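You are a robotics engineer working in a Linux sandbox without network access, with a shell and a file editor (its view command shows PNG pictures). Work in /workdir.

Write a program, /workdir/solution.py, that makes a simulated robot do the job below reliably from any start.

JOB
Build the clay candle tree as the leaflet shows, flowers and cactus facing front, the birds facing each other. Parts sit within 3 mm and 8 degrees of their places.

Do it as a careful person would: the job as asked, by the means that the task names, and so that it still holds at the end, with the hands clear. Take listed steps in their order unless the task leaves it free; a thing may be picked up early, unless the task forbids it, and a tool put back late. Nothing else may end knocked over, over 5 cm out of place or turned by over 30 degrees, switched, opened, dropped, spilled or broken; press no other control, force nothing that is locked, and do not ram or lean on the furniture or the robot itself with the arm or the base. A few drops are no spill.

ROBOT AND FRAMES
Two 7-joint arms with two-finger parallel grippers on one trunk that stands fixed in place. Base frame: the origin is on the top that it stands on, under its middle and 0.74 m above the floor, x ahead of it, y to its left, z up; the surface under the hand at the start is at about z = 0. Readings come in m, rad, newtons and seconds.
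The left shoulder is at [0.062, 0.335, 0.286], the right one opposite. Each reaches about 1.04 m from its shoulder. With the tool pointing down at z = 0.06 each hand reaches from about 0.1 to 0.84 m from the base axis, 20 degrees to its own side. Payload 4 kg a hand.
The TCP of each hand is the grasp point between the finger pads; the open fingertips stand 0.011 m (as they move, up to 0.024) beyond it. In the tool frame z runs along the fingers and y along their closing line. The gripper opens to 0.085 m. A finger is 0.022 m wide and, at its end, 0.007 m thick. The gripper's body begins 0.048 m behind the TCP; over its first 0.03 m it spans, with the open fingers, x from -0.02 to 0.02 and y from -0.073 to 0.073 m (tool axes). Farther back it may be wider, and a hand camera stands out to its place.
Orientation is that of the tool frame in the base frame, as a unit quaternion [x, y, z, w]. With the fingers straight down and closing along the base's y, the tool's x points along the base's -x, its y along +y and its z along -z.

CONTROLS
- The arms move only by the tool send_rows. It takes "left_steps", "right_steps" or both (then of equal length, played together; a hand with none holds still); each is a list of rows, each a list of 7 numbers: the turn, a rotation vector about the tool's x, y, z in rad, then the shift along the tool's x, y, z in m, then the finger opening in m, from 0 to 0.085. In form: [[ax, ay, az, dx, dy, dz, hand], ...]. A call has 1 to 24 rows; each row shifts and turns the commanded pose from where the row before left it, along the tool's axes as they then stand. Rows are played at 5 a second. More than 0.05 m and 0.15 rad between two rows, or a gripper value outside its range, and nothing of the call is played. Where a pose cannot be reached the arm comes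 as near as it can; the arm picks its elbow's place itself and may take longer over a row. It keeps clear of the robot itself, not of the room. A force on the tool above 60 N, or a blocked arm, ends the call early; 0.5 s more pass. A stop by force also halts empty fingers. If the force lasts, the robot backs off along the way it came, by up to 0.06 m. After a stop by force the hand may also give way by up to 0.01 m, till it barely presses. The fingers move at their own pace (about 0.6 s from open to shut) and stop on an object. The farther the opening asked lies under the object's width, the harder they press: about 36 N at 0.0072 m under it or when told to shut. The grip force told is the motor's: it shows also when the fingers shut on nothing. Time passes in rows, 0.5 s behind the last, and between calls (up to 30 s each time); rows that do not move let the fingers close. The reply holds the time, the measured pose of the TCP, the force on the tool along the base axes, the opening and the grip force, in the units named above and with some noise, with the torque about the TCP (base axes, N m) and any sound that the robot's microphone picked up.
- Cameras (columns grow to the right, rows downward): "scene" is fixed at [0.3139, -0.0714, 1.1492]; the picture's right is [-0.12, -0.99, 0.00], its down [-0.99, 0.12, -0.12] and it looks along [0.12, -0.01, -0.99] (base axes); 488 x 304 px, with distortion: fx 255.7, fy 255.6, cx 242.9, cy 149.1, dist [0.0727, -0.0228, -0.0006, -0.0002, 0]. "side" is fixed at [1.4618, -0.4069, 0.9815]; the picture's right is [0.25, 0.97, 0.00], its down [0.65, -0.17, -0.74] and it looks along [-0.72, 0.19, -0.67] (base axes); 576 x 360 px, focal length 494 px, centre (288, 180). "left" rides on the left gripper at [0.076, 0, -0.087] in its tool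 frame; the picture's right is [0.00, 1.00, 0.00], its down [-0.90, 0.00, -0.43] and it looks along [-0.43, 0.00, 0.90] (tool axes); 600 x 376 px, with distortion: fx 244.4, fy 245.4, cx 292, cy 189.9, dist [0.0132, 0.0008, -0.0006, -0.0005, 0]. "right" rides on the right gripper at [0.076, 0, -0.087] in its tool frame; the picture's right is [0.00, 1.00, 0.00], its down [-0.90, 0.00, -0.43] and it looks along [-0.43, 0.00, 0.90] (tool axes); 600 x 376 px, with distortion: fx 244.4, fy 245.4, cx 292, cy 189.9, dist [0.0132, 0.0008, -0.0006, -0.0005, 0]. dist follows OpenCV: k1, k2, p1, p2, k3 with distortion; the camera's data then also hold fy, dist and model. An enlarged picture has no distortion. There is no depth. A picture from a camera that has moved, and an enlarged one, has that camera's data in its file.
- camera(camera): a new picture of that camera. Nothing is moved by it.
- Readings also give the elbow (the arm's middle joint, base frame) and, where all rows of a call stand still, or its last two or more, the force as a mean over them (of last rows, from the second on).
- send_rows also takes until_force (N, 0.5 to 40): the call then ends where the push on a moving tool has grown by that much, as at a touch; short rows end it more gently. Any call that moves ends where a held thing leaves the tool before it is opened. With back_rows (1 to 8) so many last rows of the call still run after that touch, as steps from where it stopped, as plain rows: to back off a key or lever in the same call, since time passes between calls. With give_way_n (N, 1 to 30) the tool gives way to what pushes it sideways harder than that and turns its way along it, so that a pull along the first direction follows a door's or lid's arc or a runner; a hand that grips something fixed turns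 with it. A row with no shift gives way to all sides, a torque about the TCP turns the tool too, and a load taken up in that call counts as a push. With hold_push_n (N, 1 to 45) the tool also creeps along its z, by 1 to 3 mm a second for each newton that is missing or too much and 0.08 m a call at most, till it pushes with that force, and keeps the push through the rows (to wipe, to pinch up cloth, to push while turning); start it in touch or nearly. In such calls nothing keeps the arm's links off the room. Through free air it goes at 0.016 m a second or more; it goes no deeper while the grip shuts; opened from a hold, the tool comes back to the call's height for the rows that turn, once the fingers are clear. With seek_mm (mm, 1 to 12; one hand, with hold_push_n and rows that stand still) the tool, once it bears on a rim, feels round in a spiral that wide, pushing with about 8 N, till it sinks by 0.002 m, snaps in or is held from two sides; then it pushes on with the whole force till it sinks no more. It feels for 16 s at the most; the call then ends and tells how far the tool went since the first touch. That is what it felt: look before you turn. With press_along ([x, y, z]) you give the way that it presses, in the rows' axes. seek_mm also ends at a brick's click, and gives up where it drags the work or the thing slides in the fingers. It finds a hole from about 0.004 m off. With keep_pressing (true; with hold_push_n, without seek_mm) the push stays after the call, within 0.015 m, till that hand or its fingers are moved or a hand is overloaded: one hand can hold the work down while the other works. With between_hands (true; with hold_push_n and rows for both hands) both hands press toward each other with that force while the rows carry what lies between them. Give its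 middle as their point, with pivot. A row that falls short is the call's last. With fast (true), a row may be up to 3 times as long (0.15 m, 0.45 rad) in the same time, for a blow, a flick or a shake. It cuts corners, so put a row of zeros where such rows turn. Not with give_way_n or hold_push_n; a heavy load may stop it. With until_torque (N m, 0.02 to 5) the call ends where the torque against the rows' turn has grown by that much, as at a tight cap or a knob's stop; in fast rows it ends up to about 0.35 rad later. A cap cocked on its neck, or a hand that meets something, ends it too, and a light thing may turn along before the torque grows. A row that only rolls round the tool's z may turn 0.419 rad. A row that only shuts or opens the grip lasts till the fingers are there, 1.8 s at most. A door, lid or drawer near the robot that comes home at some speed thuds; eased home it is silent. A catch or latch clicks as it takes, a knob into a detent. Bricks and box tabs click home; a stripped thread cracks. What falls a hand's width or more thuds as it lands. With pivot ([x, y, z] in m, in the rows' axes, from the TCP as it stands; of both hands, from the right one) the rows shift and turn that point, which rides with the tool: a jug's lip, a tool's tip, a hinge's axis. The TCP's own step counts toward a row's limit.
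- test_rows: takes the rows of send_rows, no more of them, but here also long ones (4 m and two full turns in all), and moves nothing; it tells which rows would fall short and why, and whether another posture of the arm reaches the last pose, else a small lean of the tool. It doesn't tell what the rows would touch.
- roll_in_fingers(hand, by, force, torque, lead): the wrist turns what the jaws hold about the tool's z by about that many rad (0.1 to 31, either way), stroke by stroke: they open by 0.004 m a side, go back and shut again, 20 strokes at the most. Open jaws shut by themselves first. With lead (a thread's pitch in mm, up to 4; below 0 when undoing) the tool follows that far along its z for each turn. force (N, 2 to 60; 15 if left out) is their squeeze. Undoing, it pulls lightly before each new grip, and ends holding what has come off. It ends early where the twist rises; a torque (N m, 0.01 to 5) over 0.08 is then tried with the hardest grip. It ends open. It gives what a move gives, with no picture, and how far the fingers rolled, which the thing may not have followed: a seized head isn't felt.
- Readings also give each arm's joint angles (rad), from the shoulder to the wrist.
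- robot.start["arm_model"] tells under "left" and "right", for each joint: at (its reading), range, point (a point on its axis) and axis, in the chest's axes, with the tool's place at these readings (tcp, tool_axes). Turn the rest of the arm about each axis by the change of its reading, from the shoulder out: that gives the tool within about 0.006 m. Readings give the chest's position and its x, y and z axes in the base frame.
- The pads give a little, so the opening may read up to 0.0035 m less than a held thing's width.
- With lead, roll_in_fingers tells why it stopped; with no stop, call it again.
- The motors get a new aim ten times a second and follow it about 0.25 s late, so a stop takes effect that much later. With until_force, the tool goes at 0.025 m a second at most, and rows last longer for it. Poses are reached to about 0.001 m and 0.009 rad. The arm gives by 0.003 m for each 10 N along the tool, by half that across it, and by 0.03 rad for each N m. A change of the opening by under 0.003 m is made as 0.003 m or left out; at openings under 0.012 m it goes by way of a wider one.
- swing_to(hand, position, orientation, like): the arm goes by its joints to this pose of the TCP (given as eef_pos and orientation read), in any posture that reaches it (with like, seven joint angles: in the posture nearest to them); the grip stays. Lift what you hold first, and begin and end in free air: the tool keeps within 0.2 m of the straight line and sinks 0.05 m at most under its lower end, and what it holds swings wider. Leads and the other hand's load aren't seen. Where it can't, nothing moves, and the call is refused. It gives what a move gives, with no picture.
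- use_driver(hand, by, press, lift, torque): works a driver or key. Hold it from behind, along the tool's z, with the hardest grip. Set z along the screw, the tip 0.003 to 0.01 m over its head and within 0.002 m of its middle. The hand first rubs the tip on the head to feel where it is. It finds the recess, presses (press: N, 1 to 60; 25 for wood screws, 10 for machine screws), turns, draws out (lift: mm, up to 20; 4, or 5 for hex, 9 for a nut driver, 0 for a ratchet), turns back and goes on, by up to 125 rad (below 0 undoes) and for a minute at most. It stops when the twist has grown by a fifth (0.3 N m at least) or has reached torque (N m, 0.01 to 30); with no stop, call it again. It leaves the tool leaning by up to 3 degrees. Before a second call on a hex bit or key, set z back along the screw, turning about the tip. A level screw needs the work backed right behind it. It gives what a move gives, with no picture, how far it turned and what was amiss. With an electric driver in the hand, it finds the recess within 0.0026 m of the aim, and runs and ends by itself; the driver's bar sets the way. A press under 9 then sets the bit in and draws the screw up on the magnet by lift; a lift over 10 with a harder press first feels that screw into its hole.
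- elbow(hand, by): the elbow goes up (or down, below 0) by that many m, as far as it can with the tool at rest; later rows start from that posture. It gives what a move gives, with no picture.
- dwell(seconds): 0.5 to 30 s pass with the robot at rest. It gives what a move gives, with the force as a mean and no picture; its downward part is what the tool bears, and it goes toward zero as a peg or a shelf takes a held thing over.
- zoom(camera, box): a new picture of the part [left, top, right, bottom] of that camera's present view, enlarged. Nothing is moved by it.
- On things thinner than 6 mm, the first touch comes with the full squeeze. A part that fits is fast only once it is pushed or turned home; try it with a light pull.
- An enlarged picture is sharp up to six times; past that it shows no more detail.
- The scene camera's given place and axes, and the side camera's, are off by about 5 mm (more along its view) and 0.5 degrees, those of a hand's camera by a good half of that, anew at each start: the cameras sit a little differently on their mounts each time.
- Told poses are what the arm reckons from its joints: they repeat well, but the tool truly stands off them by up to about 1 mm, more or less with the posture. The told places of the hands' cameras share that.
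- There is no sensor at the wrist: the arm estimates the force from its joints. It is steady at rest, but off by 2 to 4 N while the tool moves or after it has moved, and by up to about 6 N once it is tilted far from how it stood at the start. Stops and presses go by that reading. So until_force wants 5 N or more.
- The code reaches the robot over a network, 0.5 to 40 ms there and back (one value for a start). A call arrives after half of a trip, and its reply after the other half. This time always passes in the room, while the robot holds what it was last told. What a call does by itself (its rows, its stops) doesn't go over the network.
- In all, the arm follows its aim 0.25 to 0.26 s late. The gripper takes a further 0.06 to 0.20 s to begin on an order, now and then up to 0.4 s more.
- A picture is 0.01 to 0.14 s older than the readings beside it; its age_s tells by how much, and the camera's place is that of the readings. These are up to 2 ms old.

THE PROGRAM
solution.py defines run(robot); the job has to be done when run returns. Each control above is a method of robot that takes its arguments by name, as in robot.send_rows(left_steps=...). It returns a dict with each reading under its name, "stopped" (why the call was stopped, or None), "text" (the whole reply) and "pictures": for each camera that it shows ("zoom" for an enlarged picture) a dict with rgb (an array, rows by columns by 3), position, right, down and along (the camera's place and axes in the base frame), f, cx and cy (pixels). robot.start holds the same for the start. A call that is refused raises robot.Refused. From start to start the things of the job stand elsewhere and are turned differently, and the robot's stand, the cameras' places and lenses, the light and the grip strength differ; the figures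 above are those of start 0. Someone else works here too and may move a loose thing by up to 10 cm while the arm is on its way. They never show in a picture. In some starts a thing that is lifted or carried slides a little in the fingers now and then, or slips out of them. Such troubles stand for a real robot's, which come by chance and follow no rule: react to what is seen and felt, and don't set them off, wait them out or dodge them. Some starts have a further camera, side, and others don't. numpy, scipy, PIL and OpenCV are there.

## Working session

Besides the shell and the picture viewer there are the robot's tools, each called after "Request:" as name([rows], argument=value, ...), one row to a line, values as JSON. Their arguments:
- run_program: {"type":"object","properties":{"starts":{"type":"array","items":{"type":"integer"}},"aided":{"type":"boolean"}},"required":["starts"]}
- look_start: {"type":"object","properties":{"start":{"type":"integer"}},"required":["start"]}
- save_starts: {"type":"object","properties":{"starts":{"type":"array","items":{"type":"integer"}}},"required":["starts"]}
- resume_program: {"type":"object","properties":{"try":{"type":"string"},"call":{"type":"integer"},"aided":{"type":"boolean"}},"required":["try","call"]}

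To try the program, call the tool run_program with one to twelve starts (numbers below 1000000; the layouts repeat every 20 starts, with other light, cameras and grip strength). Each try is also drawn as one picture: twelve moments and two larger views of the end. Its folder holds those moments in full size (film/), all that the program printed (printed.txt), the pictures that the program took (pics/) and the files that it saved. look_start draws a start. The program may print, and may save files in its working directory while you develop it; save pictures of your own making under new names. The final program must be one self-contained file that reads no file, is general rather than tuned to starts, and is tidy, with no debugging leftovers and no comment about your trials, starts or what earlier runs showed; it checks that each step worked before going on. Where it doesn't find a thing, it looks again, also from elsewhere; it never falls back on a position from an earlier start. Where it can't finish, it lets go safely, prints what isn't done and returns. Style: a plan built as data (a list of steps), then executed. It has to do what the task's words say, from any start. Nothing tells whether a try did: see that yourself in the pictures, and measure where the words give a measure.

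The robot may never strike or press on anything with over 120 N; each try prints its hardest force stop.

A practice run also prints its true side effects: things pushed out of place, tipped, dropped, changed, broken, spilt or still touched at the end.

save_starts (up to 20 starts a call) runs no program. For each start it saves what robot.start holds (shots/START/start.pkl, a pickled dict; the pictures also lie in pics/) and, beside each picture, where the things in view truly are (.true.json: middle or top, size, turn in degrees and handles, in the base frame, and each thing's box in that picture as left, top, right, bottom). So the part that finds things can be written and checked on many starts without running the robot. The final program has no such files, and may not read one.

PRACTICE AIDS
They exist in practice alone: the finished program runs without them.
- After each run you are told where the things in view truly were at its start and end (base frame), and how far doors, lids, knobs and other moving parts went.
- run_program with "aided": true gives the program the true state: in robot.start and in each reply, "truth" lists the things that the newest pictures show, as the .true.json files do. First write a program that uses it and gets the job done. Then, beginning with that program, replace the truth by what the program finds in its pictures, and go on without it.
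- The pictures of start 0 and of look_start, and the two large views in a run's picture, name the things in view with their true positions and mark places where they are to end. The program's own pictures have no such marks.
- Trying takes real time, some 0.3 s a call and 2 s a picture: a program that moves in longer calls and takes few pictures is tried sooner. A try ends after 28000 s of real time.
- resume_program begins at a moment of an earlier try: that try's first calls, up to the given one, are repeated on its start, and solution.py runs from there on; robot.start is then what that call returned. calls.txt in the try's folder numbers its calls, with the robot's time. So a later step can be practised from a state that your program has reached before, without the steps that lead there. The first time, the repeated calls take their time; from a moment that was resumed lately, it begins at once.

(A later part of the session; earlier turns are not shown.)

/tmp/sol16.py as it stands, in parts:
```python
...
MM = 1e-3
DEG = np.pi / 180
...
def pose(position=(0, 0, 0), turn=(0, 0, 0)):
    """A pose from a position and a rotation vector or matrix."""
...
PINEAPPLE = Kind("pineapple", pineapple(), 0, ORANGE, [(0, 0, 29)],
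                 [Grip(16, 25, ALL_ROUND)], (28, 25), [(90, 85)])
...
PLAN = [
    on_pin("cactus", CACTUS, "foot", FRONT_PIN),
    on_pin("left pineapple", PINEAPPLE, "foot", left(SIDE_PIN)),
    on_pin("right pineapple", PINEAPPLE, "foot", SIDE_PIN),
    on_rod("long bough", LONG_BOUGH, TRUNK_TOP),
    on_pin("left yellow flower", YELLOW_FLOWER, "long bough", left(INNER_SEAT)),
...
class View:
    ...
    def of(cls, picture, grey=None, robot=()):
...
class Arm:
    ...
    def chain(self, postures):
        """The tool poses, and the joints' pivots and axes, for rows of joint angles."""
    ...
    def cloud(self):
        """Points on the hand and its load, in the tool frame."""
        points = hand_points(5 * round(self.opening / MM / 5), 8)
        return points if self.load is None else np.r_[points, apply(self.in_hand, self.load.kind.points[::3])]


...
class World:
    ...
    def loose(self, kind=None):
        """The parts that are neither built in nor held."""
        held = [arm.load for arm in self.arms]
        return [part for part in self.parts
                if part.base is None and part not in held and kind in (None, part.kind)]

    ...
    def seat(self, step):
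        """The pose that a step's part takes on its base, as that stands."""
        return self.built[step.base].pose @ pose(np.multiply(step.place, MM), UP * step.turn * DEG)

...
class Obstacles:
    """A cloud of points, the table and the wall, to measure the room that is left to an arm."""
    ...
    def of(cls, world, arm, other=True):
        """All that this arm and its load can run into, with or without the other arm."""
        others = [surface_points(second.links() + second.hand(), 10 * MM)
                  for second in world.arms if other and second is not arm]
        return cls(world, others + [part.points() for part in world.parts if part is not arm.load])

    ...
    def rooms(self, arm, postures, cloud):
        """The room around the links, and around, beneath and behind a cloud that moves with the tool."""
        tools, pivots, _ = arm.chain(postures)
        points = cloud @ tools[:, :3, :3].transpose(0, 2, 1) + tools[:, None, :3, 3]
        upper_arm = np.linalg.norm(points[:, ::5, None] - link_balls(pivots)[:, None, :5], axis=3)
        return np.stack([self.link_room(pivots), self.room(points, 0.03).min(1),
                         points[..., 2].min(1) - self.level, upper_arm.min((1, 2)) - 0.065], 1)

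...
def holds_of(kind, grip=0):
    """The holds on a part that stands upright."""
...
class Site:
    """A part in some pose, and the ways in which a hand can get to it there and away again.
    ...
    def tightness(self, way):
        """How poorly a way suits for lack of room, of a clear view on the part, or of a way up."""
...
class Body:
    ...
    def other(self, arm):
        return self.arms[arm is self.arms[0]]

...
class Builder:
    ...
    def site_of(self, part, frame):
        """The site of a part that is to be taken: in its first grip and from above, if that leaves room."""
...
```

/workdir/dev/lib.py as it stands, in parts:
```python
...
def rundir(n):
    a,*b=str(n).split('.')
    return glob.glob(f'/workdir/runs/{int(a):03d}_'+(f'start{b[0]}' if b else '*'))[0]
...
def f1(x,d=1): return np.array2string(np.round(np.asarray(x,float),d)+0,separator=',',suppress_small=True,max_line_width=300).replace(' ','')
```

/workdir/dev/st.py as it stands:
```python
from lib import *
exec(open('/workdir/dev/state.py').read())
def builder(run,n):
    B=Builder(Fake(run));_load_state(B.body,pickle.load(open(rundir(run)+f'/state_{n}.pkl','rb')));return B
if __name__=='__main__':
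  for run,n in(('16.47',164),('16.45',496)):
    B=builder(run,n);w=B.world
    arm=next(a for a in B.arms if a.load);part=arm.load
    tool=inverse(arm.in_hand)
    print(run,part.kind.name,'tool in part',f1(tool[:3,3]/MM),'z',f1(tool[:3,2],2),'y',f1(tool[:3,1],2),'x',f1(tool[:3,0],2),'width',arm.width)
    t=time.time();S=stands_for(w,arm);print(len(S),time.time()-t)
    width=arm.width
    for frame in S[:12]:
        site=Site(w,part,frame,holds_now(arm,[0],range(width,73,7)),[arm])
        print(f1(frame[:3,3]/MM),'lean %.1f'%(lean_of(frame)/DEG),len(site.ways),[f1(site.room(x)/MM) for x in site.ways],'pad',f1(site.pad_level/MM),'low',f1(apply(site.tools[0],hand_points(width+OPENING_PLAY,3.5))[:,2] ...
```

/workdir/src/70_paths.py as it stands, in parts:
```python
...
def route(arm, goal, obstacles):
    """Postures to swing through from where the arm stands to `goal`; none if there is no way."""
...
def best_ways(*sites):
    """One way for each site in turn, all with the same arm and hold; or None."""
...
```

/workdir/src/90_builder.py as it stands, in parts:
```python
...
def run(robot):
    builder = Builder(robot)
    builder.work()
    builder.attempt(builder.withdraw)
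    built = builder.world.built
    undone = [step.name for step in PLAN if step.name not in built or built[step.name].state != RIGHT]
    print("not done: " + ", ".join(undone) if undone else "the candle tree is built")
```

```bash
cd /workdir/dev; pkill -f "replay.py /tmp/sol16.py 16.54"; cat > /tmp/a.py <<'EOF'
from st import *
B=builder('16.54',98);w=B.world
p=[q for q in w.loose(PINEAPPLE)][0];print(f1(p.pose[:3,3]/MM))
st=PLAN[2];goal=Site(w,p,w.seat(st),holds_of(p.kind),w.arms,st.depth*MM)
t=time.time();site=B.site_of(p,p.pose);print('side',bool(site.beside),len(site.ways),time.time()-t)
for x in site.ways:
    ti=site.tightness(x)
    if np.isfinite(ti):
        ob=Obstacles.of(w,x.arm,False)
        print(x.arm.side,x.hold.key,'dir %.0f'%(np.arctan2(x.tool[1,1],x.tool[0,1])/DEG),f1(x.posture,2),'cost %.1f tight %.1f'%(x.cost,ti),f1(ob.rooms(x.arm,x.posture[None],x.arm.cloud())[0]/MM))
EOF
cp /tmp/a.py a.py; ../py a.py | cut -c1-170 | head -70
```

```text
[-113.5,270.2,0.]
side False 202 0.5952856540679932
left (50, 0) dir 15 [-2.5,0.64,0.,2.35,0.6,1.,0.11] cost 3.1 tight 0.0 [39.3,30.,24.7,114.7]
left (40, 0) dir 30 [-2.73,0.52,0.,2.32,0.49,0.96,0.22] cost 2.1 tight 0.0 [40.2,30.,34.4,122.7]
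left (50, 0) dir 30 [-2.66,0.66,0.,2.23,0.49,1.09,0.15] cost 2.7 tight 0.0 [39.1,30.,24.7,135.2]
left (40, 0) dir 45 [-2.88,0.55,0.,2.22,0.38,1.03,0.21] cost 2.2 tight 0.0 [40.,30.,34.4,138.5]
left (50, 0) dir 45 [-2.82,0.69,0.,2.13,0.38,1.17,0.16] cost 2.9 tight 0.0 [38.9,30.,24.7,151.2]
left (20, 0) dir 90 [2.93,0.34,0.,2.3,0.1,0.84,0.14] cost 1.1 tight 0.0 [45.2,30.,35.3,128.8]
left (20, 0) dir 105 [2.83,0.34,0.,2.29,0.02,0.85,0.03] cost 0.8 tight 0.0 [45.,30.,35.3,131.8]
left (30, 0) dir 105 [2.84,0.48,0.,2.16,0.02,1.03,0.02] cost 1.3 tight 0.0 [41.,30.,35.1,151.3]
left (40, 0) dir 105 [2.84,0.62,0.,2.03,0.03,1.19,0.02] cost 2.1 tight 0.0 [39.3,30.,34.4,160.1]
left (50, 0) dir 105 [2.85,0.76,0.,1.91,0.03,1.35,0.02] cost 3.0 tight 0.0 [37.7,30.,24.7,157.8]
left (20, 0) dir 120 [2.73,0.34,0.,2.3,-0.05,0.85,-0.07] cost 0.8 tight 0.0 [45.1,30.,35.3,132.]
left (30, 0) dir 120 [2.72,0.48,0.,2.16,-0.06,1.02,-0.05] cost 1.0 tight 0.0 [41.,30.,35.1,151.1]
left (40, 0) dir 120 [2.71,0.61,0.,2.04,-0.06,1.19,-0.04] cost 1.7 tight 0.0 [39.3,30.,34.4,157.6]
left (50, 0) dir 120 [2.7,0.75,0.,1.92,-0.06,1.34,-0.04] cost 2.6 tight 0.0 [37.7,30.,24.7,156.1]
left (20, 0) dir 135 [2.64,0.33,0.,2.31,-0.13,0.84,-0.18] cost 0.8 tight 0.0 [45.4,30.,35.3,127.3]
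left (30, 0) dir 135 [2.59,0.47,0.,2.19,-0.14,1.,-0.13] cost 0.9 tight 0.0 [41.2,30.,35.1,147.7]
left (40, 0) dir 135 [2.57,0.6,0.,2.06,-0.15,1.16,-0.1] cost 1.7 tight 0.0 [39.3,30.,34.4,156.]
left (50, 0) dir 135 [2.55,0.74,0.,1.95,-0.15,1.32,-0.08] cost 2.6 tight 0.0 [37.9,30.,24.7,153.9]
left (20, 0) dir 150 [2.54,0.32,0.,2.34,-0.2,0.81,-0.28] cost 0.9 tight 0.0 [46.1,30.,35.3,121.7]
left (30, 0) dir 150 [2.47,0.45,0.,2.23,-0.22,0.97,-0.2] cost 1.1 tight 0.0 [41.6,30.,35.1,140.2]
left (40, 0) dir 150 [2.43,0.59,0.,2.11,-0.23,1.12,-0.15] cost 1.7 tight 0.0 [39.4,30.,34.4,155.4]
left (50, 0) dir 150 [2.39,0.73,0.,2.,-0.24,1.27,-0.12] cost 2.6 tight 0.0 [38.3,30.,24.7,152.3]
left (30, 0) dir 165 [2.35,0.42,0.,2.28,-0.32,0.92,-0.26] cost 1.2 tight 0.0 [42.3,30.,35.1,130.3]
left (30, 0) dir 180 [2.23,0.39,0.,2.36,-0.41,0.86,-0.31] cost 1.5 tight 0.0 [30.7,30.,35.1,119.]
left (30, 0) dir 45 [-2.5,0.45,0.6,2.34,0.13,0.83,0.64] cost 1.4 tight 0.0 [41.4,30.,35.1,124.1]
left (30, 0) dir 60 [-2.62,0.48,0.6,2.27,0.03,0.9,0.58] cost 1.2 tight 0.0 [40.7,30.,35.1,135.1]
left (40, 0) dir 60 [-2.59,0.63,0.6,2.16,0.02,1.04,0.56] cost 1.7 tight 0.0 [39.3,30.,34.4,151.9]
left (50, 0) dir 60 [-2.56,0.78,0.6,2.06,0.02,1.18,0.56] cost 2.6 tight 0.0 [36.8,30.,24.7,161.5]
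left (20, 0) dir 75 [-2.78,0.36,0.6,2.34,-0.05,0.81,0.54] cost 0.9 tight 0.0 [44.2,30.,35.3,123.1]
left (30, 0) dir 75 [-2.75,0.5,0.6,2.22,-0.05,0.97,0.52] cost 1.1 tight 0.0 [40.3,30.,35.1,142.6]
left (40, 0) dir 75 [-2.73,0.65,0.6,2.1,-0.06,1.12,0.52] cost 1.7 tight 0.0 [39.2,30.,34.4,159.2]
left (50, 0) dir 75 [-2.72,0.81,0.6,1.99,-0.07,1.27,0.52] cost 2.6 tight 0.0 [36.,30.,24.7,157.5]
left (30, 0) dir 90 [-2.88,0.52,0.6,2.19,-0.13,1.02,0.45] cost 1.4 tight 0.0 [40.3,30.,35.1,147.8]
left (40, 0) dir 90 [-2.88,0.67,0.6,2.07,-0.14,1.18,0.46] cost 2.2 tight 0.0 [39.,30.,34.4,158.4]
left (50, 0) dir 90 [-2.88,0.82,0.6,1.95,-0.15,1.34,0.47] cost 3.1 tight 0.0 [35.5,30.,24.7,154.3]
left (40, 0) dir 165 [2.72,0.62,0.6,2.2,-0.53,1.21,0.14] cost 1.7 tight 0.0 [34.7,30.,34.4,139.7]
left (50, 0) dir 165 [2.66,0.77,0.6,2.09,-0.54,1.38,0.22] cost 2.6 tight 0.0 [36.7,30.,24.7,134.5]
left (-50, 0) dir -165 [-2.06,0.71,0.6,2.36,0.31,0.83,-2.6] cost 3.3 tight 0.0 [38.6,30.,33.,116.8]
left (-50, 0) dir -150 [-2.23,0.73,0.6,2.25,0.2,0.96,-2.56] cost 2.9 tight 0.0 [38.1,30.,33.,114.7]
left (-40, 0) dir -150 [-2.29,0.57,0.6,2.33,0.23,0.85,-2.54] cost 2.3 tight 0.0 [39.5,30.,34.4,117.4]
left (-50, 0) dir -135 [-2.4,0.76,0.6,2.14,0.1,1.08,-2.56] cost 2.7 tight 0.0 [37.5,30.,33.,115.]
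left (-40, 0) dir -135 [-2.44,0.6,0.6,2.24,0.12,0.95,-2.54] cost 2.0 tight 0.0 [39.3,30.,34.4,115.2]
left (-30, 0) dir -135 [-2.5,0.45,0.6,2.34,0.13,0.83,-2.5] cost 1.5 tight 0.0 [41.4,30.,35.1,118.3]
left (-50, 0) dir -120 [-2.57,0.78,0.6,2.06,0.02,1.18,-2.58] cost 2.7 tight 0.0 [36.8,30.,33.,117.4]
left (-40, 0) dir -120 [-2.59,0.63,0.6,2.16,0.02,1.05,-2.58] cost 1.8 tight 0.0 [39.3,30.,34.4,115.]
left (-30, 0) dir -120 [-2.63,0.48,0.6,2.27,0.03,0.9,-2.56] cost 1.4 tight 0.0 [40.7,30.,35.1,115.9]
left (-50, 0) dir -105 [-2.73,0.81,0.6,1.99,-0.07,1.27,-2.62] cost 2.8 tight 0.0 [36.,30.,33.,121.]
left (-40, 0) dir -105 [-2.73,0.66,0.6,2.1,-0.06,1.12,-2.62] cost 1.9 tight 0.0 [39.2,30.,34.4,116.7]
left (-30, 0) dir -105 [-2.75,0.5,0.6,2.22,-0.05,0.97,-2.62] cost 1.2 tight 0.0 [40.3,30.,35.1,115.8]
left (-20, 0) dir -105 [-2.78,0.36,0.6,2.34,-0.05,0.81,-2.6] cost 1.1 tight 0.0 [44.2,30.,35.3,118.7]
left (-50, 0) dir -90 [-2.88,0.82,0.6,1.95,-0.15,1.34,-2.67] cost 3.3 tight 0.0 [35.5,30.,33.,118.8]
left (-40, 0) dir -90 [-2.88,0.67,0.6,2.07,-0.14,1.18,-2.68] cost 2.3 tight 0.0 [39.,30.,34.4,119.8]
left (-30, 0) dir -90 [-2.88,0.52,0.6,2.19,-0.14,1.02,-2.7] cost 1.6 tight 0.0 [40.3,30.,35.1,118.]
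left (-20, 0) dir -90 [-2.88,0.37,0.6,2.32,-0.12,0.85,-2.7] cost 1.1 tight 0.0 [44.,30.,35.3,120.3]
left (-50, 0) dir -45 [2.95,0.81,0.6,1.96,-0.39,1.42,-2.84] cost 3.5 tight 0.0 [35.7,30.,33.,103.6]
left (-50, 0) dir -30 [2.8,0.8,0.6,2.02,-0.46,1.41,-2.89] cost 3.3 tight 0.0 [36.3,30.,33.,101.4]
left (-40, 0) dir -30 [2.85,0.65,0.6,2.13,-0.45,1.24,-2.95] cost 2.5 tight 0.0 [39.3,30.,34.4,112.5]
left (-50, 0) dir -15 [2.66,0.77,0.6,2.09,-0.54,1.38,-2.92] cost 3.4 tight 0.0 [36.3,30.,33.,101.2]
left (20, 0) dir 60 [2.64,0.38,-0.6,2.35,0.47,0.87,0.05] cost 0.9 tight 0.0 [44.2,30.,35.3,116.9]
left (-50, 0) dir -75 [2.45,0.86,-0.6,1.9,0.29,1.41,2.75] cost 2.9 tight 0.0 [34.6,30.,33.,110.]
left (-40, 0) dir -75 [2.43,0.72,-0.6,2.02,0.29,1.25,2.78] cost 2.0 tight 0.0 [38.6,30.,34.4,116.4]
left (-30, 0) dir -75 [2.4,0.57,-0.6,2.14,0.28,1.07,2.81] cost 1.4 tight 0.0 [39.7,30.,35.1,126.3]
left (-20, 0) dir -75 [2.36,0.42,-0.6,2.28,0.26,0.89,2.86] cost 1.0 tight 0.0 [42.8,30.,35.3,125.6]
left (-20, 0) dir -60 [2.26,0.42,-0.6,2.28,0.19,0.87,2.75] cost 0.9 tight 0.0 [42.8,30.,35.3,123.6]
left (-20, 0) dir -45 [2.16,0.41,-0.6,2.3,0.12,0.83,2.64] cost 0.9 tight 0.0 [43.2,30.,35.3,123.9]
left (-20, 0) dir -30 [2.06,0.39,-0.6,2.33,0.04,0.79,2.54] cost 1.0 tight 0.0 [43.7,30.,35.3,124.9]
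left (-50, 0) dir -60 [-2.92,1.05,1.1,1.94,-0.51,1.59,-2.39] cost 3.4 tight 0.0 [32.,30.,33.,90.3]
left (-40, 0) dir -60 [-2.87,0.88,1.1,2.06,-0.51,1.41,-2.45] cost 2.3 tight 0.0 [33.5,30.,34.4,101.6]Exception ignored on flushing sys.stdout:
BrokenPipeError: [Errno 32] Broken pipe
```

```bash
cd /workdir/dev; cat /tmp/rpA.txt; cat > a.py <<'EOF'
from st import *
B=builder('16.54',98);w=B.world
p=[q for q in w.loose(PINEAPPLE)][0];print(f1(p.pose[:3,3]/MM))
st=PLAN[2];goal=Site(w,p,w.seat(st),holds_of(p.kind),w.arms,st.depth*MM)
print([ (a.side,f1(a.joints,2),[f1(s,2) for s in a.shunned]) for a in w.arms])
for a in w.arms: a.shunned=[]
site=B.site_of(p,p.pose)
for i in range(5):
  ways=best_ways(site,goal)
  for x in ways:
        ob=Obstacles.of(w,x.arm)
        print(x.arm.side,x.hold.key,'dir %.0f'%(np.arctan2(x.tool[1,1],x.tool[0,1])/DEG),f1(x.posture,2),'cost %.1f'%(x.cost),f1(ob.rooms(x.arm,x.posture[None],x.arm.cloud())[0]/MM))
  ways[0].arm.shunned.append(ways[0].posture);site=B.site_of(p,p.pose);print()
EOF
../py a.py | cut -c1-170
```

```text
Terminated                 timeout 1500 ../py replay.py /tmp/sol16.py 16.$s
[-113.5,270.2,0.]
[('left', '[0.2,-0.3,0.,1.55,0.,1.85,-0.58]', []), ('right', '[0.11,0.05,-0.1,1.4,0.01,1.7,0.68]', ['[1.61,0.99,-0.6,1.03,0.52,1.25,-0.31]'])]
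right (0, 0) dir 15 [1.61,0.99,-0.6,1.03,0.52,1.25,-0.31] cost 0.0 [25.9,30.,23.1,255.8]
right (0, 0) dir -140 [0.45,0.25,0.,2.23,0.,0.67,-1.34] cost 0.1 [48.,21.1,46.8,158.6]

right (0, 0) dir -15 [1.61,0.99,-0.6,1.03,0.52,1.25,-0.83] cost 0.0 [26.1,30.,23.1,255.7]
right (0, 0) dir -140 [0.45,0.25,0.,2.23,0.,0.67,-1.34] cost 0.1 [48.,21.1,46.8,158.6]

right (10, 0) dir 75 [1.72,1.07,-0.6,0.85,0.65,1.47,0.69] cost 0.1 [21.5,30.,23.1,250.1]
right (10, 0) dir -110 [0.33,0.33,0.,2.11,-0.15,0.84,-0.58] cost 0.1 [46.1,9.7,46.7,175.8]

right (0, 0) dir 45 [1.61,0.99,-0.6,1.03,0.52,1.25,0.21] cost 0.0 [25.8,30.,23.1,256.5]
right (0, 0) dir -140 [0.45,0.25,0.,2.23,0.,0.67,-1.34] cost 0.1 [48.,21.1,46.8,158.6]

right (0, 0) dir -45 [1.61,0.99,-0.6,1.03,0.52,1.25,-1.36] cost 0.0 [26.3,20.5,23.1,255.5]
right (0, 0) dir -140 [0.45,0.25,0.,2.23,0.,0.67,-1.34] cost 0.1 [48.,21.1,46.8,158.6]
```

```bash
cd /workdir/dev; (for s in 55 58 59; do timeout 900 ../py replay.py /tmp/sol16.py 16.$s; done > /tmp/rpB.txt 2>&1 &) ; sleep 500; cat /tmp/rpA.txt /tmp/rpB.txt; python3 sum.py 16 51 52 55 58 59
```

```text
Terminated                 timeout 1500 ../py replay.py /tmp/sol16.py 16.$s
setback: there is no free way
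the candle tree is built
16.51 524 ['state_389.pkl']
setback: there is no free way
the candle tree is built
16.55 509 ['state_91.pkl']
== 51: placed 19; 524  801.0 END cpu 277 | 0:N second grip for | 389:there is no free way (left cup) | 389:N put_down cup 0 | 516:N review 19
== 52: placed 19; 577  975.2 END cpu 320 | 0:N second grip for | 41:N make_room pink_flower[94,-408]0.60 0 | 52:N put_down pink flower 0 | 427:there is no free way (top cup) | 427:N put_down cup 0 | 574:N review 19
== 55: placed 19; 509  814.2 END cpu 276 | 0:N second grip for yellow flower | 91:there is no free way (right pineapple) | 151:N put_down yellow flower 1 | 506:N review 19
== 58: placed 19; 555  894.7 END cpu 359 | 0:N second grip for | 49:N make_room tall_bead[244,-395]0.60 0 | 59:N put_down tall bead 0 | 125:R swing_to it found no way there; nothing moved | 131:the hand cannot get there (right pineapple) | 131:N put_down pineapple 0 | 132:there is no free way (right pineapple) | 132:N put_down pineapple 0 | 132:there is no free way (right pineapple) | 132:N put_down pineapple 0 | touch(short bough) | 444:E pink flower [259,-360,128] -> [258,-361,124] yaw 95.0 95.0 tilt 2 | 444:E pink flower [233,-158,128] -> [234,-159,132] yaw 94.0 94.0 tilt 2 | touch(left cup) | 445:E pink flower [258,-361,124] -> [258,-359,128] yaw 95.0 95.0 tilt 0 | 445:E pink flower [234,-159,132] -> [234,-157,128] yaw 94.0 94.0 tilt 0 | 549:N review 19
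== 59: placed 19; 538  887.8 END cpu 303 | 0:N second grip for bird | 49:N put_down cactus 1 | touch(long bough) | 225:there is no free way (right pink flower) | 254:E tall bead [368,-250,21] -> [346,-270,21] yaw 8.0 7.0 tilt 0 | 255:E tall bead [346,-270,21] -> [349,-276,21] yaw 7.0 -6.0 tilt 0 | 257:the fingers did not get hold of the tall bead (tall bead) | 260:N miss tall_bead[369,-249]0.60 | 260:the tall bead is not where it was (tall bead) | 340:N put_down bird 1 | 531:N review 19 | 534:there is no free way (right candle) | 534:N review left pineapple
```

```bash
cd /workdir/dev; for x in "51 389" "52 427" "55 91" "59 225" "59 534" "58 125"; do set -- $x; echo "== $1 $2"; awk -v n=$2 '$1>=n-4 && $1<=n+2' ../runs/016_start$1/log.txt | grep -v "fit\|notice" | cut -c1-170 | head -14; done; awk '$1>=126 && $1<=134' ../runs/016_start58/log.txt | grep -v "fit\|notice" | cut -c1-170
```

```text
== 51 389
 385  573.4   straight l 2.4 err [-0.2,0.2,-0.2] [0.,-0.1,0.1] F [-0.8,0.9,0.6] 
 386  576.2   straight l 55.8 err [-0.4,0.6,-0.5] [0.,-0.1,0.1] F [1.7,0.5,0.1] {'until_force': 8}
 387  577.3   grip l 0 -> 0.0279 drift [0.8,-0.8,0.1][-0.1,-0.1,-0.]
 389  578.8   straight l 56.3 err [0.1,-0.3,0.3] [0.,-0.1,0.1] F [0.1,0.2,-0.9] 
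 389  578.8 SETBACK there is no free way
 389  578.8 NOTE put_down cup 0
 390  610.9   swing r [-1.,-0.3,0.,1.55,0.,1.85,-0.53] off 0.03 [162.,-486.,477.]
 391  612.3   swing l [1.24,0.95,-0.02,0.91,-0.21,0.99,0.67] off 0.04 [233.,-382.,148.]
== 52 427
 423  702.5   straight l 1.5 err [0.2,-0.,-0.4] [-0.1,-0.,0.1] F [0.5,-0.2,1.7] 
 424  706.1   straight l 55.6 err [-0.3,0.1,-0.3] [-0.1,-0.,0.1] F [-0.7,0.9,2.7] {'until_force': 8}
 425  707.0   grip l 0 -> 0.028 drift [-0.1,0.1,-0.2][0.,0.,0.]
 427  708.4   straight l 56.1 err [0.2,0.3,-0.4] [-0.,-0.1,0.2] F [-0.5,0.1,-0.2] 
 427  708.4 SETBACK there is no free way
 427  708.4 NOTE put_down cup 0
 428  740.2   swing r [-0.2,0.05,0.,1.4,0.,1.7,-0.36] off 0.02 [384.,-394.,434.]
 429  766.2   swing l [1.52,0.53,-0.27,1.92,1.03,0.4,1.82] off 0.01 [42.,-225.,147.]
== 55 91
  87  143.5   straight l 73.3 err [-1.1,0.2,0.6] [-0.2,-0.2,-0.] F [2.6,-0.4,0.9] 
  88  143.5   judge left pineapple 0 [0.3,0.3,-0.2][0.1,0.2,-0.] sway 0.0 true [-0.7,-0.6,-0.2] tilt 0
  88  143.5 PLACED left pineapple true [-0.7,-0.6,-0.2] tilt 0 base [-0.6,-0.2,0.6] yaw 0.5 tilt 0
  88  143.5 STEP right pineapple cpu 51
  89  149.2   grip r 0.038 -> 0.0375 drift [0.,0.,0.][0.,0.,0.]
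  90  151.9   swing l [0.53,0.5,-0.,1.21,-0.2,1.61,-0.8] off 0.01 [424.,42.,313.]
  91  154.1   swing l [0.,0.05,0.,1.4,0.,1.7,-0.8] off 0.03 [391.,329.,435.]
  91  154.1   swing l [0.,0.05,0.,1.4,0.,1.7,-0.8] off 0.03 [391.,329.,435.]
  91  154.1 SETBACK there is no free way
  91  154.1 STEP right pineapple cpu 99
  91  154.1   grip r 0.038 -> 0.0375 drift [0.,0.,0.][0.,0.,0.]
  92  188.3   swing r [1.33,0.02,0.46,1.57,-0.23,1.9,-0.54] off 0.07 [149.,-117.,416.]
  93  192.0   swing r [1.23,0.89,0.,1.15,-0.39,1.07,-1.57] off 0.01 [171.,294.,116.]
  93  192.0   grip r 0.038 -> 0.0375 drift [0.,0.,0.][0.,0.,0.]
== 59 225
 221  334.0   judge left pink flower 0 [-1.,-0.9,-0.2][-0.2,0.2,-0.7] sway 0.0 true [-0.6,-1.,0.2] yaw 0.2 tilt 0
 221  334.0 PLACED left pink flower true [-0.6,-1.,0.2] yaw 0.2 tilt 0 base [-0.5,-0.3,-0.8] yaw -0.5 tilt 0
 221  334.0 STEP right pink flower cpu 91
 222  335.9   grip r 0.033 -> 0.0329 drift [0.1,0.1,0.][0.,0.,0.]
 223  339.0   swing l [0.88,0.17,0.02,1.42,-0.01,1.53,-2.25] off 0.00 [312.,28.,384.]
 224  341.0   swing l [0.35,-0.3,0.,1.55,0.,1.85,-2.25] off 0.02 [234.,264.,478.]
 224  341.0   swing l [0.35,-0.3,0.,1.55,0.,1.85,-2.25] off 0.02 [234.,264.,478.]
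 225  342.7   swing l [0.,-0.3,0.,1.55,0.,1.85,-2.25] off 0.04 [247.,329.,478.]
 225  342.7 SETBACK there is no free way
 225  342.7 STEP right pink flower cpu 143
 225  342.7   grip l 0.033 -> 0.0329 drift [0.,0.,0.][0.,0.,0.]
 226  376.8   swing l [0.64,0.39,0.,2.23,0.14,0.67,-2.72] off 0.04 [292.,190.,97.]
 226  376.8   grip l 0.033 -> 0.0329 drift [0.,0.,0.][0.,0.,0.]
== 59 534
 530  842.4   straight r 82.8 err [-0.4,-0.4,0.9] [-0.,0.2,-0.] F [0.6,0.,-1.1] 
 531  842.4   judge right candle 0 [-0.2,0.2,0.2][1.4,-0.3,0.] sway 0.0 true -
 531  842.4 PLACED right candle true - base [-0.9,0.2,-0.] tilt 0
 531  842.4 NOTE review 19
 532  847.1   swing r [-0.36,-0.05,0.,2.16,-0.49,1.43,-0.78] off 0.02 [247.,-245.,289.]
 533  847.1   judge cactus 0 [0.1,0.1,0.2][-0.3,-0.1,-0.5] sway 0.0 true [-0.4,0.,-2.] yaw -0.0 tilt 0
 533  847.1   judge left pineapple 2 [0.,0.,0.][0.,0.,0.] sway 0.0 true [-0.7,0.3,0.] tilt 0
 533  847.1   judge right pineapple 0 [-0.,-0.,-0.][0.,0.1,-0.] sway 0.0 true [0.,-0.1,0.] tilt 0
 533  847.1   judge long bough 0 [-0.2,0.8,0.5][0.5,-0.1,-0.3] sway 0.0 true [-0.1,-0.1,-1.1] yaw -0.3 tilt 0
 533  847.1   judge left yellow flower 0 [-0.,-0.2,-0.2][0.4,-0.2,-0.8] sway 0.3 true [-0.6,0.4,0.4] yaw 0.5 tilt 0
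 533  847.1   judge right yellow flower 0 [0.,-0.1,-0.1][0.1,-0.1,2.5] sway 0.3 true [-0.,1.,0.] yaw -0.8 tilt 0
 533  847.1   judge left pink flower 0 [-0.2,0.2,-0.1][0.3,-0.6,0.5] sway 0.5 true [-0.4,0.2,0.5] yaw -0.8 tilt 0
 533  847.1   judge right pink flower 0 [-0.2,0.,-0.2][-0.1,-0.5,1.] sway 0.5 true [-0.1,0.8,0.] yaw -1.3 tilt 0
 533  847.1   judge tall bead 0 [-0.2,-0.2,0.][0.5,-0.1,0.4] sway 0.0 true [-0.2,0.2,-0.2] yaw -2.0 tilt 0
== 58 125
 121  217.5   straight l 73.4 err [0.,0.,0.3] [0.2,-0.1,-0.] F [0.,-0.6,0.3] {'until_force': 8}
 122  218.7   grip l 0 -> 0.0232 drift [-0.,0.1,0.][-0.,-0.,-0.2]
 124  220.2   straight l 73.4 err [0.1,0.4,-0.] [0.2,-0.1,0.1] F [0.2,0.5,0.5] 
 125  237.2   swing l [1.13,0.94,0.17,0.76,-0.13,1.31,-0.07] off 0.03 [392.,-279.,187.]
 125  237.2 REFUSED swing_to it found no way there; nothing moved
 126  240.0   swing l [1.34,0.98,0.,0.82,0.,1.34,0.1] off 0.02 [214.,-307.,138.]
 127  240.0   in hand [0.4,0.1,40.3] change [-0.,-0.,0.][0.,0.,0.] true [0.,0.4,-0.] tilt 1 foot [-0.,1.,0.8] yaw -0.2 tilt 0 alike 0.72
 126  240.0   swing l [1.34,0.98,0.,0.82,0.,1.34,0.1] off 0.02 [214.,-307.,138.]
 127  240.0   in hand [0.4,0.1,40.3] change [-0.,-0.,0.][0.,0.,0.] true [0.,0.4,-0.] tilt 1 foot [-0.,1.,0.8] yaw -0.2 tilt 0 alike 0.72
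 129  241.7   straight l 58.2 err [6.,-0.9,58.] [-0.2,-0.1,0.1] F [-0.8,-1.2,-0.6] 
 130  242.4   straight l 58.3 err [6.,-0.9,58.] [-0.2,-0.1,0.1] F [-0.8,-1.2,-0.7] 
 131  243.2   straight l 58.3 err [6.,-0.9,58.] [-0.2,-0.1,0.1] F [-0.6,-1.3,-0.6] 
 131  243.2 SETBACK the hand cannot get there
 131  243.2 NOTE put_down pineapple 0
 132  246.8   swing r [2.,-0.3,0.,1.55,0.,1.85,0.55] off 0.07 [-19.,-160.,478.]
 132  246.8 SETBACK there is no free way
 132  246.8 NOTE put_down pineapple 0
 132  246.8 SETBACK there is no free way
 132  246.8 NOTE put_down pineapple 0
 133  278.5   swing l [1.16,1.1,0.01,0.5,-0.,1.55,-0.21] off 0.01 [337.,-299.,160.]
 134  279.6   swing l [1.1,1.15,0.,0.52,0.,1.47,-0.31] off 0.01 [378.,-290.,114.]
```

```bash
cd /workdir/dev; cat /tmp/rpA.txt /tmp/rpB.txt | grep 16; cat > a.py <<'EOF'
from st import *
for run,n in(('16.54',98),('16.51',389),('16.52',427),('16.55',91),('16.58',131),('16.58',132),('16.59',225),('16.59',534)):
    if not os.path.exists(rundir(run)+f'/state_{n}.pkl'): continue
    B=builder(run,n);w=B.world
    arm=next(a for a in B.arms if a.shunned);o=B.body.other(arm);goal=arm.shunned[-1]
    print(run,n,arm.side,f1(arm.joints,2),f1(arm.tool[:3,3]/MM,0),'->',f1(goal,2),f1(arm.chain(goal[None])[0][0,:3,3]/MM,0),'other',f1(o.joints,2))
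    for other in(True,False):
        ob=Obstacles.of(w,arm,other);t=time.time();r=route(arm,goal,ob)
        print('   ',other,f1(ob.rooms(arm,np.array([arm.joints,goal]),arm.cloud())/MM).replace('\n',''),len(r),'%.1f s'%(time.time()-t),flush=True)
EOF
../py a.py | cut -c1-220
```

```text
Terminated                 timeout 1500 ../py replay.py /tmp/sol16.py 16.$s
16.51 524 ['state_389.pkl']
16.52 577 ['state_427.pkl']
16.55 509 ['state_91.pkl']
16.54 98 right [0.11,0.05,-0.1,1.4,0.01,1.7,0.68] [384.,-263.,434.] -> [1.61,0.99,-0.6,1.03,0.52,1.25,-0.31] [-114.,270.,114.] other [0.2,-0.3,0.,1.55,0.,1.85,-0.58]
    True [[48.,30.,343.7,197.6],[25.9,30.,23.1,255.8]] 0 41.1 s
    False [[48.,30.,343.7,197.6],[35.2,30.,23.1,255.8]] 2 5.2 s
16.51 389 left [1.31,1.03,-0.03,0.87,-0.17,0.94,0.59] [194.,-410.,107.] -> [1.58,0.26,0.,1.89,0.14,0.66,-0.38] [81.,-144.,228.] other [-0.39,-0.3,0.01,1.55,0.,1.85,-0.53]
    True [[31.8,29.7,-11.1,286.],[48.,19.3,109.3,233.5]] 3 11.5 s
    False [[31.8,29.7,-11.1,286.],[48.,19.3,109.3,233.5]] 3 14.0 s
16.52 427 left [1.52,0.61,-0.27,1.95,1.32,0.36,1.52] [42.,-224.,107.] -> [1.42,0.54,0.,1.28,0.43,0.96,2.21] [255.,-285.,299.] other [-0.19,-0.3,0.01,1.55,0.,1.85,-0.36]
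    True [[21.2,22.7,-12.,258.1],[40.3,30.,180.2,269.3]] 4 26.6 s
    False [[21.2,22.7,-12.,258.1],[40.3,30.,180.2,269.3]] 4 25.5 s
16.55 91 right [1.92,-0.3,-0.05,1.55,-0.02,1.85,0.68] [-19.,-161.,478.] -> [1.24,1.04,0.,0.83,-0.33,1.4,-1.16] [172.,297.,116.] other [0.03,0.05,0.03,1.4,0.,1.7,-0.8]
    True [[44.1,30.,386.6,138.5],[31.7,19.4,23.,254.4]] 2 6.5 s
    False [[44.1,30.,386.6,138.5],[31.7,19.4,23.,254.4]] 2 8.1 s
16.58 131 left [1.34,0.98,0.02,0.82,-0.02,1.34,0.1] [214.,-307.,139.] -> [1.34,0.98,0.02,0.82,-0.02,1.34,0.1] [215.,-307.,138.] other [2.31,-0.3,-0.05,1.55,-0.02,1.85,0.55]
    True [[7.1,21.2,30.1,259.9],[7.1,21.2,30.1,259.9]] 1 0.1 s
    False [[32.2,21.2,30.1,259.9],[32.2,21.2,30.1,259.9]] 1 0.1 s
16.58 132 left [1.34,0.98,0.02,0.82,-0.02,1.34,0.1] [214.,-307.,139.] -> [1.49,0.81,-0.6,1.43,0.49,1.05,-0.36] [-72.,-190.,114.] other [1.93,-0.3,-0.04,1.55,-0.01,1.85,0.58]
    True [[25.8,21.2,30.1,259.9],[-38.7,30.,5.7,251.]] 0 30.5 s
    False [[32.2,21.2,30.1,259.9],[36.5,30.,5.7,251.]] 0 31.6 s
```

```bash
cd /workdir/dev; cat > a.py <<'EOF'
from st import *
import cProfile,pstats
B=builder('16.55',91);w=B.world
arm=next(a for a in B.arms if a.shunned);goal=arm.shunned[-1]
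t=time.time();ob=Obstacles.of(w,arm);print('build',time.time()-t,len(ob.tree.data),len(arm.cloud()))
cProfile.run('route(arm,goal,ob)','/tmp/prof');pstats.Stats('/tmp/prof').sort_stats('tottime').print_stats(8)
EOF
../py a.py | cut -c1-150 | grep -v "^$"; cat /tmp/rpB.txt | grep 16
```

```text
build 0.08761048316955566 87040 2219
Mon Dec 28 03:09:35 2026    /tmp/prof
         100752 function calls (100259 primitive calls) in 6.079 seconds
   Ordered by: internal time
   List reduced from 212 to 8 due to restriction <8>
   ncalls  tottime  percall  cumtime  percall filename:lineno(function)
      340    5.533    0.016    5.553    0.016 /workdir/src/70_paths.py:40(room)
      170    0.158    0.001    5.921    0.035 /workdir/src/70_paths.py:47(rooms)
     3011    0.136    0.000    0.136    0.000 {method 'reduce' of 'numpy.ufunc' objects}
      421    0.076    0.000    0.110    0.000 /workdir/src/50_arm.py:42(chain)
      169    0.007    0.000    5.981    0.035 /workdir/src/70_paths.py:66(free)
16.55 509 ['state_91.pkl']
16.58 555 ['state_131.pkl', 'state_132.pkl']
```

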